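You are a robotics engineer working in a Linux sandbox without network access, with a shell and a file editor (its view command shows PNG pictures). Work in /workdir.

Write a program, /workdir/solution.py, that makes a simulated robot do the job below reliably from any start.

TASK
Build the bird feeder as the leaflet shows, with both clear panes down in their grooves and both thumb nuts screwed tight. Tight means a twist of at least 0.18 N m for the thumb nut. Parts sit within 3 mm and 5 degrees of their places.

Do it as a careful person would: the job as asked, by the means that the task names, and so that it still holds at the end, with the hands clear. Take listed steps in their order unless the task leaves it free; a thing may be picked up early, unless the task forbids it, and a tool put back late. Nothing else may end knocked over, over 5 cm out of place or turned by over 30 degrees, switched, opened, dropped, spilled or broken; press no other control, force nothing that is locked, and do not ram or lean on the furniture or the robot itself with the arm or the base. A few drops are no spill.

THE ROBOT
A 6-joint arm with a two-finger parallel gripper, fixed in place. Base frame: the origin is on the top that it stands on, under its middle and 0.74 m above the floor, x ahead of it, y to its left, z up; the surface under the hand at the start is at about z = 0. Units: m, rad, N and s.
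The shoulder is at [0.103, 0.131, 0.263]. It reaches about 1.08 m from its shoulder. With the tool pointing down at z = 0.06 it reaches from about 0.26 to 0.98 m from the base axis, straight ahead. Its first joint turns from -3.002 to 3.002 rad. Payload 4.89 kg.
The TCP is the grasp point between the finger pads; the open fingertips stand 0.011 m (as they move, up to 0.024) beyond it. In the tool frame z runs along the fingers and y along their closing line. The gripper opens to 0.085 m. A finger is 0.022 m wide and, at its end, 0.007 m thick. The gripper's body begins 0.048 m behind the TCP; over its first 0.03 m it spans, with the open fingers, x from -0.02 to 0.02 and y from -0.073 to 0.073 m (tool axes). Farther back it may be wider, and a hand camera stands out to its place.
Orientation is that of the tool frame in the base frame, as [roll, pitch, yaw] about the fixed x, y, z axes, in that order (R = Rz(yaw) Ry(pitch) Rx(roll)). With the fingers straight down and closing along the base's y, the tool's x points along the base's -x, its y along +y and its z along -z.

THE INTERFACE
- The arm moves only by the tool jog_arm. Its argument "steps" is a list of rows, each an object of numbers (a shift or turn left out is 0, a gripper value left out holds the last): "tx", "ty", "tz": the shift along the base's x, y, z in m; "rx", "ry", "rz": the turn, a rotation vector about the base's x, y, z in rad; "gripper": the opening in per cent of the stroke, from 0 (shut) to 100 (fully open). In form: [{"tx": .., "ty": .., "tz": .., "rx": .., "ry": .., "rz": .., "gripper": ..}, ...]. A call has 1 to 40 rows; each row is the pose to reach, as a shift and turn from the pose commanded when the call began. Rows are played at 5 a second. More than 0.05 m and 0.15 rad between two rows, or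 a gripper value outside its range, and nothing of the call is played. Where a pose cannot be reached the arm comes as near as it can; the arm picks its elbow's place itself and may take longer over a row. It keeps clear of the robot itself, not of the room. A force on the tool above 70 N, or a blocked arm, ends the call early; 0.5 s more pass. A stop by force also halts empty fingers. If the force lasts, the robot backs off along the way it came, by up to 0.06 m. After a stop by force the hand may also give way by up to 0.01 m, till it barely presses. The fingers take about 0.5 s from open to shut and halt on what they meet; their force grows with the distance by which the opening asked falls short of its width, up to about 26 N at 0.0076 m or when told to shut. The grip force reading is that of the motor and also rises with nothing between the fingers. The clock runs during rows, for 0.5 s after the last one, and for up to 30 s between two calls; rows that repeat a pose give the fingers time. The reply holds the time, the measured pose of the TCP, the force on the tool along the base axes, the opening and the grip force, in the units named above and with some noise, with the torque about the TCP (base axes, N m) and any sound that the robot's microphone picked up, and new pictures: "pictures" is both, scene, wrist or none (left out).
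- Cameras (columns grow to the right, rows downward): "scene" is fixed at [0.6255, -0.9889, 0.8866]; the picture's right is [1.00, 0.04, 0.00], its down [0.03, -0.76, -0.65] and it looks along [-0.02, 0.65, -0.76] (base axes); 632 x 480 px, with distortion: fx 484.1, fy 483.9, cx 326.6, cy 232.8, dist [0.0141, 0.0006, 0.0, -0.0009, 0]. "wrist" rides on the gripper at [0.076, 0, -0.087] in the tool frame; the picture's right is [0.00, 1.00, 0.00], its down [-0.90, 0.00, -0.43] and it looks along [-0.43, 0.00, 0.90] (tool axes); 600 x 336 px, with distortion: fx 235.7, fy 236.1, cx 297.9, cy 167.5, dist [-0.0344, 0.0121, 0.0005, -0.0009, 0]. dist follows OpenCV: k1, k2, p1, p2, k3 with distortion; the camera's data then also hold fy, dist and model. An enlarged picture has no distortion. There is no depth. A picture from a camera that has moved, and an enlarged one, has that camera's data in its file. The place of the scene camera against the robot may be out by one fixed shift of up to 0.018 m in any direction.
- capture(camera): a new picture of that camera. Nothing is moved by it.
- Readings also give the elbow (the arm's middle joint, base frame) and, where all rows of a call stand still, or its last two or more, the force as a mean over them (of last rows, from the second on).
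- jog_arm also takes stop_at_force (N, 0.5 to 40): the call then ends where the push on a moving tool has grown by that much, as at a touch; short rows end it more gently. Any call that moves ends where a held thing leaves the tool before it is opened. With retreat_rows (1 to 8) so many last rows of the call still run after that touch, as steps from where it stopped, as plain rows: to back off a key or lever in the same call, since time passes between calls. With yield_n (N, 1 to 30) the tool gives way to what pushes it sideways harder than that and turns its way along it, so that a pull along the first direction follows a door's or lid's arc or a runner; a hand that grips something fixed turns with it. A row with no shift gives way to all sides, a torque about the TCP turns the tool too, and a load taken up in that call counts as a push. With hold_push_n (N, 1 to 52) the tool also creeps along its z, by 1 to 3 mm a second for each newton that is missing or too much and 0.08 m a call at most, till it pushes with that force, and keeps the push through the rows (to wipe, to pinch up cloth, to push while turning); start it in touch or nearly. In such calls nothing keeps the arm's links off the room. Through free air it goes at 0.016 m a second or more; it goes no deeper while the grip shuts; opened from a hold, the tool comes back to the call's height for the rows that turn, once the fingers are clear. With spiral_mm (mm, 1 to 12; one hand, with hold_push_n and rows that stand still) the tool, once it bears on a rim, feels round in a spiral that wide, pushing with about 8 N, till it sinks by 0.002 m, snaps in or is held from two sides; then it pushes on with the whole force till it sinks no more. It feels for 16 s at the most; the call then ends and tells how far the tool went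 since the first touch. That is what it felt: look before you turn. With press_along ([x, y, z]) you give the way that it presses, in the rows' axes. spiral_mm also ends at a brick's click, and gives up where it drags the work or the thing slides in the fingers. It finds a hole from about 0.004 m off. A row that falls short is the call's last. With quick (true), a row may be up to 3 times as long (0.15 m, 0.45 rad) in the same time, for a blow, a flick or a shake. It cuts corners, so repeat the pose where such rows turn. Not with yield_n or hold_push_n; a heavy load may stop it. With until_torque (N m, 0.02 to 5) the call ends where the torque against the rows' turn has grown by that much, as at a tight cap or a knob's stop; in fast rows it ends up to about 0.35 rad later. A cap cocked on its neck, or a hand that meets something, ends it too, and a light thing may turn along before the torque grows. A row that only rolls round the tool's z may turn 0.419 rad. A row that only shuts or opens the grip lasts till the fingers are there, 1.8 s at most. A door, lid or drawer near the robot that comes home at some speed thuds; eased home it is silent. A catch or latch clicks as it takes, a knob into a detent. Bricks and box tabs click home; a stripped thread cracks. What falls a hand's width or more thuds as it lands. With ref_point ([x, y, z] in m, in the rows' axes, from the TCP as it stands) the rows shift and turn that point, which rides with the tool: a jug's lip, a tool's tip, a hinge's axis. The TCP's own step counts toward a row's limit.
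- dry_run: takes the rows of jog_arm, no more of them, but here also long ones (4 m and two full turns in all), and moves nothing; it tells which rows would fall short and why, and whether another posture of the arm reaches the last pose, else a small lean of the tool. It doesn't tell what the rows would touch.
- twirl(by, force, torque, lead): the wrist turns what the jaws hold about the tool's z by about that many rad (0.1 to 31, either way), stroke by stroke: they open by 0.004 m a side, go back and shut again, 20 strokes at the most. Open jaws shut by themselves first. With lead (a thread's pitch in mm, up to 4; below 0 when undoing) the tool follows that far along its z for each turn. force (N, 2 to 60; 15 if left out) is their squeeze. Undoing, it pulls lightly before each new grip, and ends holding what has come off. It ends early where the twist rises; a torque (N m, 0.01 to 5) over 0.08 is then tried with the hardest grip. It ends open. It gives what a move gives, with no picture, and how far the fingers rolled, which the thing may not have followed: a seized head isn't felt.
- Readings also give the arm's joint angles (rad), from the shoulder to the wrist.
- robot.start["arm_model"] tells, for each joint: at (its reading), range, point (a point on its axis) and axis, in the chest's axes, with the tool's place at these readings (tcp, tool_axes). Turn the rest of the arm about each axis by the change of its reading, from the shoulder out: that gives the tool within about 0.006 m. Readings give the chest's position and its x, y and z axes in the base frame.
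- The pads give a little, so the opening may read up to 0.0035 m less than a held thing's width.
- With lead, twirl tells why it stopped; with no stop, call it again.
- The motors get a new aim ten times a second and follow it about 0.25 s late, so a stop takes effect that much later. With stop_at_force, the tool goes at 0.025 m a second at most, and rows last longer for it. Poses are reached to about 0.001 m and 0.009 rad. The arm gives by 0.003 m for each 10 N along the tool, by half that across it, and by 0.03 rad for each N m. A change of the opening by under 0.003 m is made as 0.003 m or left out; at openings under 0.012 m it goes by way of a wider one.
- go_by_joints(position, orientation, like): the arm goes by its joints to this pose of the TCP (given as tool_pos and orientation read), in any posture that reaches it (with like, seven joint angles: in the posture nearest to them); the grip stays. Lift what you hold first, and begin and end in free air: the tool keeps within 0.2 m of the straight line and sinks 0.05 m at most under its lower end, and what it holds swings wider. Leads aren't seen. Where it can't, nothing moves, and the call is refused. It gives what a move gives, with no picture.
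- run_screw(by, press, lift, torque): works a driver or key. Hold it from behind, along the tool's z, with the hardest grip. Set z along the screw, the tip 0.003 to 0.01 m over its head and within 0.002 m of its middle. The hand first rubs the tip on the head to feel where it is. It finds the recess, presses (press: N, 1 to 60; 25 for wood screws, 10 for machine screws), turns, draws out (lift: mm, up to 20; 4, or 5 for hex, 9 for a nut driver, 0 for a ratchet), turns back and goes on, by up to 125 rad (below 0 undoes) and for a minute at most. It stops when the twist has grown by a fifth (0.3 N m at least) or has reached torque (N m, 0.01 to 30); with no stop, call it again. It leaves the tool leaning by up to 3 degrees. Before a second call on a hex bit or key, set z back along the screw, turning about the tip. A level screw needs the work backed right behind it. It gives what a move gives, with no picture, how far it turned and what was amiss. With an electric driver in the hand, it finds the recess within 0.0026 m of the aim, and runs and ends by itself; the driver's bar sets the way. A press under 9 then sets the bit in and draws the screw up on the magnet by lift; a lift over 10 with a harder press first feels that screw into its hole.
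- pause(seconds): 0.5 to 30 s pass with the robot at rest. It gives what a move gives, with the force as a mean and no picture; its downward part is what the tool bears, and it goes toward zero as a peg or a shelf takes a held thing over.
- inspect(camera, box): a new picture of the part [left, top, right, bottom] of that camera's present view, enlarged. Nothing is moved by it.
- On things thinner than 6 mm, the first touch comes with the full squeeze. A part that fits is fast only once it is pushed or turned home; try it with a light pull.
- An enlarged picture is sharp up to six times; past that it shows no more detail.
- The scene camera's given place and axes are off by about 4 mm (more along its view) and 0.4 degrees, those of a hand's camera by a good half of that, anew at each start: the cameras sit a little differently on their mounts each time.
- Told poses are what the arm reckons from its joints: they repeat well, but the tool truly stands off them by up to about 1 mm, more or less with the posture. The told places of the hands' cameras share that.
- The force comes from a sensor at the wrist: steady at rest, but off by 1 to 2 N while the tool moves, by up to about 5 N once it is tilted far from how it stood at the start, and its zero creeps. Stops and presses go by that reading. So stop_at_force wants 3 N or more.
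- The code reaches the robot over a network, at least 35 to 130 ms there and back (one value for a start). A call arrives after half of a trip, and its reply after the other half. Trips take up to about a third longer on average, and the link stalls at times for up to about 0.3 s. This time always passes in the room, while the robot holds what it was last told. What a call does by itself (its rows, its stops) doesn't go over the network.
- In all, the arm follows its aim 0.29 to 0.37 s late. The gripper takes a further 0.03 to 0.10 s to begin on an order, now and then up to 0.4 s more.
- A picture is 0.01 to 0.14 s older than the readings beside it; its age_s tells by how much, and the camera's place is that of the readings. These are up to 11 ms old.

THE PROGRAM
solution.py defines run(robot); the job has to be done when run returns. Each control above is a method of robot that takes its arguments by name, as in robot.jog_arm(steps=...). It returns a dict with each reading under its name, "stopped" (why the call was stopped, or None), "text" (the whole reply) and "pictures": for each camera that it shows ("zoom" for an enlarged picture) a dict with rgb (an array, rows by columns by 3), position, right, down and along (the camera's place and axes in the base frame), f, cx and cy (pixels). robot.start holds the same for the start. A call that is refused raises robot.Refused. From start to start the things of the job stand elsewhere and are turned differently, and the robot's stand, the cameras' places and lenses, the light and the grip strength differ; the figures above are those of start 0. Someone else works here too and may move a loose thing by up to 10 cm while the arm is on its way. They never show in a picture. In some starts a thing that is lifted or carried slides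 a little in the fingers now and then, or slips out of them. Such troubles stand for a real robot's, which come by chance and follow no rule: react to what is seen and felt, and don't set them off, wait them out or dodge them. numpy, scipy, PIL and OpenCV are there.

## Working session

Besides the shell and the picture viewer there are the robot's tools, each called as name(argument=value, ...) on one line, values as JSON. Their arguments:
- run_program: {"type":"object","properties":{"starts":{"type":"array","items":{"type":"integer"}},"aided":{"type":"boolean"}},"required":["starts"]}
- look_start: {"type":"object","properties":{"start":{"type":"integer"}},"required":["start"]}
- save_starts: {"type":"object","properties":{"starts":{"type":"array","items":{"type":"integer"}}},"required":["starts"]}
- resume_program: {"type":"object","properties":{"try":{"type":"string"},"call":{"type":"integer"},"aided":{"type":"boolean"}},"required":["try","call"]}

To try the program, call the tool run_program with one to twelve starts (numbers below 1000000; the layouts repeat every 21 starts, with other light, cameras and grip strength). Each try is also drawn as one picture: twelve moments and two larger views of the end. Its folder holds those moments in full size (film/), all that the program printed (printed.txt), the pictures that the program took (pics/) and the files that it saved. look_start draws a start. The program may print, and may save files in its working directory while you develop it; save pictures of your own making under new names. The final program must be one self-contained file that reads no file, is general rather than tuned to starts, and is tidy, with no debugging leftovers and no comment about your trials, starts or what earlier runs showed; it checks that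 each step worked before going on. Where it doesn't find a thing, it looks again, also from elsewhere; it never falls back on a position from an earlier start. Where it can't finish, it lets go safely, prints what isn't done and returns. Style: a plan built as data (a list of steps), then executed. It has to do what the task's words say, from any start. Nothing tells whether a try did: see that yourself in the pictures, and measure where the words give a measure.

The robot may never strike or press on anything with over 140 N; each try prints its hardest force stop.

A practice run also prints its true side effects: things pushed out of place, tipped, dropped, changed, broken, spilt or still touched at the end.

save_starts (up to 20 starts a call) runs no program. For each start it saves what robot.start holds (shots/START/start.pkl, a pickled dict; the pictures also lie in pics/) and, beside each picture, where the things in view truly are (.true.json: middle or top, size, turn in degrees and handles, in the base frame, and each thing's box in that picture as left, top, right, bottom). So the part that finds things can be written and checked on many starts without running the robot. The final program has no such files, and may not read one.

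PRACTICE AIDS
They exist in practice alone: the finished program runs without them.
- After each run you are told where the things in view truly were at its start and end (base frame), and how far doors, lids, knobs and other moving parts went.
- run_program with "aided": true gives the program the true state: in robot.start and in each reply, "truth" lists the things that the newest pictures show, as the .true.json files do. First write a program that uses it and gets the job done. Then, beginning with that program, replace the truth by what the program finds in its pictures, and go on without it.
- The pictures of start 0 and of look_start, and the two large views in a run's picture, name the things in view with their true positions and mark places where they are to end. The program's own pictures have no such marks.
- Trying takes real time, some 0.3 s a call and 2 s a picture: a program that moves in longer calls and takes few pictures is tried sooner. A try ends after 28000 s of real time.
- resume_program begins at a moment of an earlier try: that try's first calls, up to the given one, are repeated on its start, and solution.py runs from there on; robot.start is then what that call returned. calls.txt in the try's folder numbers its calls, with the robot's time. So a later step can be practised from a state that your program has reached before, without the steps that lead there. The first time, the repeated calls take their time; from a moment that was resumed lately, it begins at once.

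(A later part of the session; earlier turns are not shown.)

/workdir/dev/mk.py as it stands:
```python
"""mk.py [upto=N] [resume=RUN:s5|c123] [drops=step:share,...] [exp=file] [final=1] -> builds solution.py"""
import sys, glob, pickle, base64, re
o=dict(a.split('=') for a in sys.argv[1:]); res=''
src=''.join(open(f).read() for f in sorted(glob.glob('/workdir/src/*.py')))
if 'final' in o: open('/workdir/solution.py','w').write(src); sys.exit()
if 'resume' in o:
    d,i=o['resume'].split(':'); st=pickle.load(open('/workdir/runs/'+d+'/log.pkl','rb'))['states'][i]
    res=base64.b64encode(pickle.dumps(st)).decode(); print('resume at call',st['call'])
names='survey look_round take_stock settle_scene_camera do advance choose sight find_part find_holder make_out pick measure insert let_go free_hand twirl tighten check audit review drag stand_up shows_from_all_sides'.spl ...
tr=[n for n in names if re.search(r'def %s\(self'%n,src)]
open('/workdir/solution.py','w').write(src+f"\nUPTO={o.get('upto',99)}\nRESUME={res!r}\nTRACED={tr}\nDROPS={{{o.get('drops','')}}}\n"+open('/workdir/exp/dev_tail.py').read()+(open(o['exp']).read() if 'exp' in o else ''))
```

View /workdir/runs/047_start113/film.png

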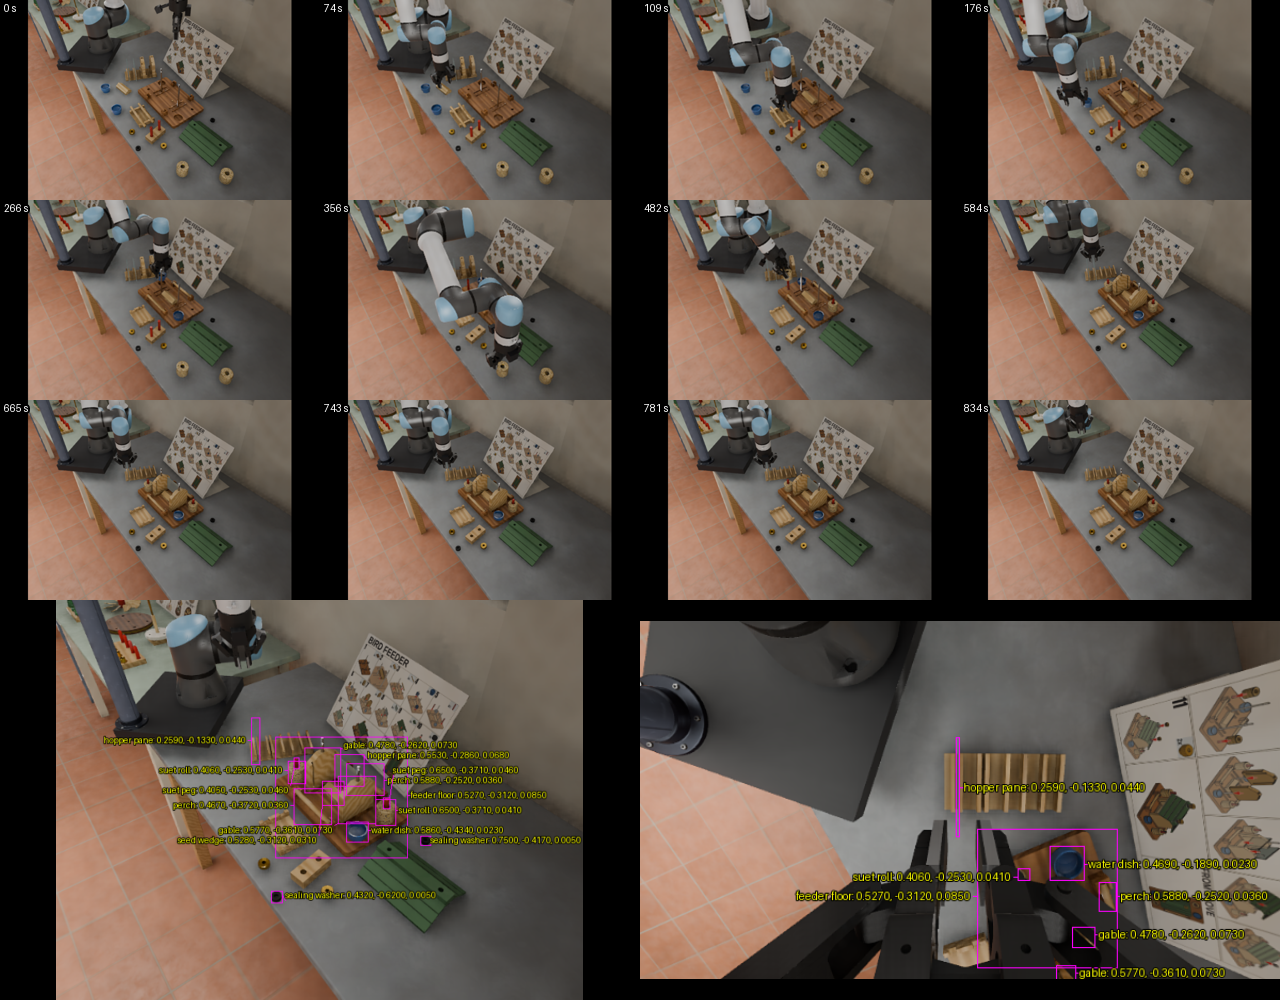

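```bash
cd /workdir; python3 dev/mk.py upto=13; tail -32 runs/047_start113/calls.txt | tr '\n' ';'
```

```text
373 628.4 s jog_arm;374 628.5 s capture;375 628.6 s inspect;376 628.8 s dry_run;377 633.7 s jog_arm;378 633.8 s capture;379 633.9 s inspect;380 635.0 s dry_run;381 635.3 s dry_run;382 639.0 s jog_arm;383 643.5 s jog_arm;384 643.6 s capture;385 643.7 s inspect;386 644.0 s capture;387 645.3 s jog_arm;388 648.2 s jog_arm;389 649.5 s jog_arm;390 651.2 s jog_arm;391 652.5 s jog_arm;392 654.9 s capture;393 665.0 s capture;394 689.4 s capture;395 709.2 s capture;396 732.5 s capture;397 742.9 s capture;398 754.1 s capture;399 768.7 s capture;400 780.9 s capture;401 793.4 s capture;402 805.7 s capture;403 819.2 s capture;404 834.0 s jog_arm;
```

run_program(starts=[109,113], aided=true)

```text
start 109: the program ran to its end; ended at 625 s after 363 calls; force stops 0; side effects: none; picture: runs/048_start109/film.png
truly, at the start (base frame, m): feeder floor middle [0.526, -0.285, 0.085], turned -49.0 degrees; gable middle [0.355, -0.056, 0.061], turned -141.0 degrees; hopper pane middle [0.286, -0.112, 0.044], turned -51.0 degrees; perch middle [0.376, -0.441, 0.02], turned -56.0 degrees; suet peg middle [0.481, -0.543, 0.045], turned -36.0 degrees; suet roll middle [0.719, -0.659, 0.023], turned -116.0 degrees; water dish middle [0.238, -0.32, 0.017], turned 139.0 degrees; sealing washer middle [0.657, -0.475, 0.005], turned -14.0 degrees; gable middle [0.399, -0.019, 0.061], turned -141.0 degrees; hopper pane middle [0.317, -0.087, 0.044], turned -51.0 degrees; perch middle [0.412, -0.417, 0.02], turned -56.0 degrees; suet peg middle [0.509, -0.504, 0.045], turned -36.0 degrees; suet roll middle [0.629, -0.691, 0.023], turned -43.0 degrees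; water dish middle [0.189, -0.152, 0.017], turned -32.0 degrees; sealing washer middle [0.639, -0.561, 0.005], turned 46.0 degrees; seed wedge middle [0.3, -0.287, 0.013], turned -46.0 degrees
truly, at the end (base frame, m): feeder floor middle [0.526, -0.285, 0.085], turned -49.0 degrees; gable middle [0.572, -0.339, 0.073], turned 131.0 degrees; hopper pane middle [0.499, -0.31, 0.068], turned -49.0 degrees; perch middle [0.462, -0.341, 0.036], turned -49.0 degrees; suet peg middle [0.408, -0.218, 0.046], turned -29.0 degrees; suet roll middle [0.409, -0.218, 0.041], turned 45.0 degrees; water dish middle [0.575, -0.412, 0.023], turned 170.0 degrees; sealing washer middle [0.657, -0.475, 0.005], turned -14.0 degrees; gable middle [0.481, -0.232, 0.073], turned -49.0 degrees; hopper pane middle [0.553, -0.262, 0.068], turned -49.0 degrees; perch middle [0.591, -0.23, 0.036], turned -49.0 degrees; suet peg middle [0.643, -0.353, 0.046], turned -18.0 degrees; suet roll middle [0.644, -0.353, 0.041], turned -40.0 degrees; water dish middle [0.477, -0.159, 0.023], turned 33.0 degrees; sealing washer middle [0.639, -0.561, 0.005], turned 46.0 degrees; seed wedge middle [0.525, -0.285, 0.031], turned 131.0 degrees
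left [] t=625

start 113: the program ran to its end; ended at 673 s after 343 calls; force stops 0; side effects: none; picture: runs/048_start113/film.png
truly, at the start (base frame, m): feeder floor middle [0.527, -0.312, 0.085], turned -45.0 degrees; gable middle [0.343, -0.101, 0.061], turned -159.0 degrees; hopper pane middle [0.26, -0.132, 0.044], turned -69.0 degrees; perch middle [0.392, -0.456, 0.02], turned -49.0 degrees; suet peg middle [0.48, -0.562, 0.045], turned -35.0 degrees; suet roll middle [0.626, -0.698, 0.023], turned -26.0 degrees; water dish middle [0.279, -0.427, 0.017], turned -146.0 degrees; sealing washer middle [0.432, -0.62, 0.005], turned -36.0 degrees; gable middle [0.396, -0.081, 0.061], turned -159.0 degrees; hopper pane middle [0.297, -0.118, 0.044], turned -69.0 degrees; perch middle [0.426, -0.427, 0.02], turned -49.0 degrees; suet peg middle [0.508, -0.523, 0.045], turned -35.0 degrees; suet roll middle [0.791, -0.703, 0.023], turned 89.0 degrees; water dish middle [0.171, -0.28, 0.017], turned -63.0 degrees; sealing washer middle [0.75, -0.417, 0.005], turned 134.0 degrees; seed wedge middle [0.265, -0.256, 0.013], turned -38.0 degrees
truly, at the end (base frame, m): feeder floor middle [0.527, -0.312, 0.085], turned -45.0 degrees; gable middle [0.478, -0.262, 0.073], turned -46.0 degrees; hopper pane middle [0.257, -0.133, 0.044], turned -69.0 degrees; perch middle [0.467, -0.372, 0.036], turned -45.0 degrees; suet peg middle [0.405, -0.253, 0.046], turned -24.0 degrees; suet roll middle [0.65, -0.371, 0.041], turned -7.0 degrees; water dish middle [0.586, -0.434, 0.023], turned -106.0 degrees; sealing washer middle [0.432, -0.62, 0.005], turned -36.0 degrees; gable middle [0.577, -0.361, 0.073], turned 135.0 degrees; hopper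 pane middle [0.553, -0.286, 0.068], turned -45.0 degrees; perch middle [0.588, -0.252, 0.036], turned -45.0 degrees; suet peg middle [0.65, -0.371, 0.046], turned -27.0 degrees; suet roll middle [0.405, -0.253, 0.041], turned 125.0 degrees; water dish middle [0.469, -0.189, 0.023], turned -15.0 degrees; sealing washer middle [0.75, -0.417, 0.005], turned 134.0 degrees; seed wedge middle [0.528, -0.311, 0.031], turned 135.0 degrees
Trouble with the pane: no clear way for the arm
Trouble with the pane: no grip reaches the pane
Trouble with the pane: no grip reaches the pane
Trouble with the pane: no grip reaches the pane
Trouble with the pane: no grip reaches the pane
Trouble with the pane: no grip reaches the pane
Trouble with the pane: no grip reaches the pane
Trouble with the pane: no grip reaches the pane
Trouble with the pane: no grip reaches the pane
Trouble with the pane: no grip reaches the pane
Stopped: the pane can't be put in its place
left [12] t=673
```

```bash
cd /workdir; ls; ls src; wc -l src/*.py; ls runs | tail -20
```

```text
dev
exp
pics
runs
shots
solution.py
solution_047_final.py
src
src_019
src_029
src_041
src_042
src_044
src_046
src_047
src_v1
start0
00_head.py
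10_shapes.py
20_kit.py
30_views.py
35_search.py
40_body.py
45_arm.py
50_bench.py
55_plan.py
60_routes.py
65_grips.py
67_shifts.py
70_survey.py
80_build.py
   127 src/00_head.py
   185 src/10_shapes.py
   170 src/20_kit.py
   235 src/30_views.py
   177 src/35_search.py
    93 src/40_body.py
    94 src/45_arm.py
   166 src/50_bench.py
    51 src/55_plan.py
    72 src/60_routes.py
   169 src/65_grips.py
    45 src/67_shifts.py
   343 src/70_survey.py
   382 src/80_build.py
  2309 total
044_start1024
044_start1025
044_start1026
044_start1027
045_start1025
046_start1025
047_start105
047_start106
047_start107
047_start108
047_start109
047_start110
047_start111
047_start112
047_start113
047_start114
047_start115
047_start20
048_start109
048_start113
```

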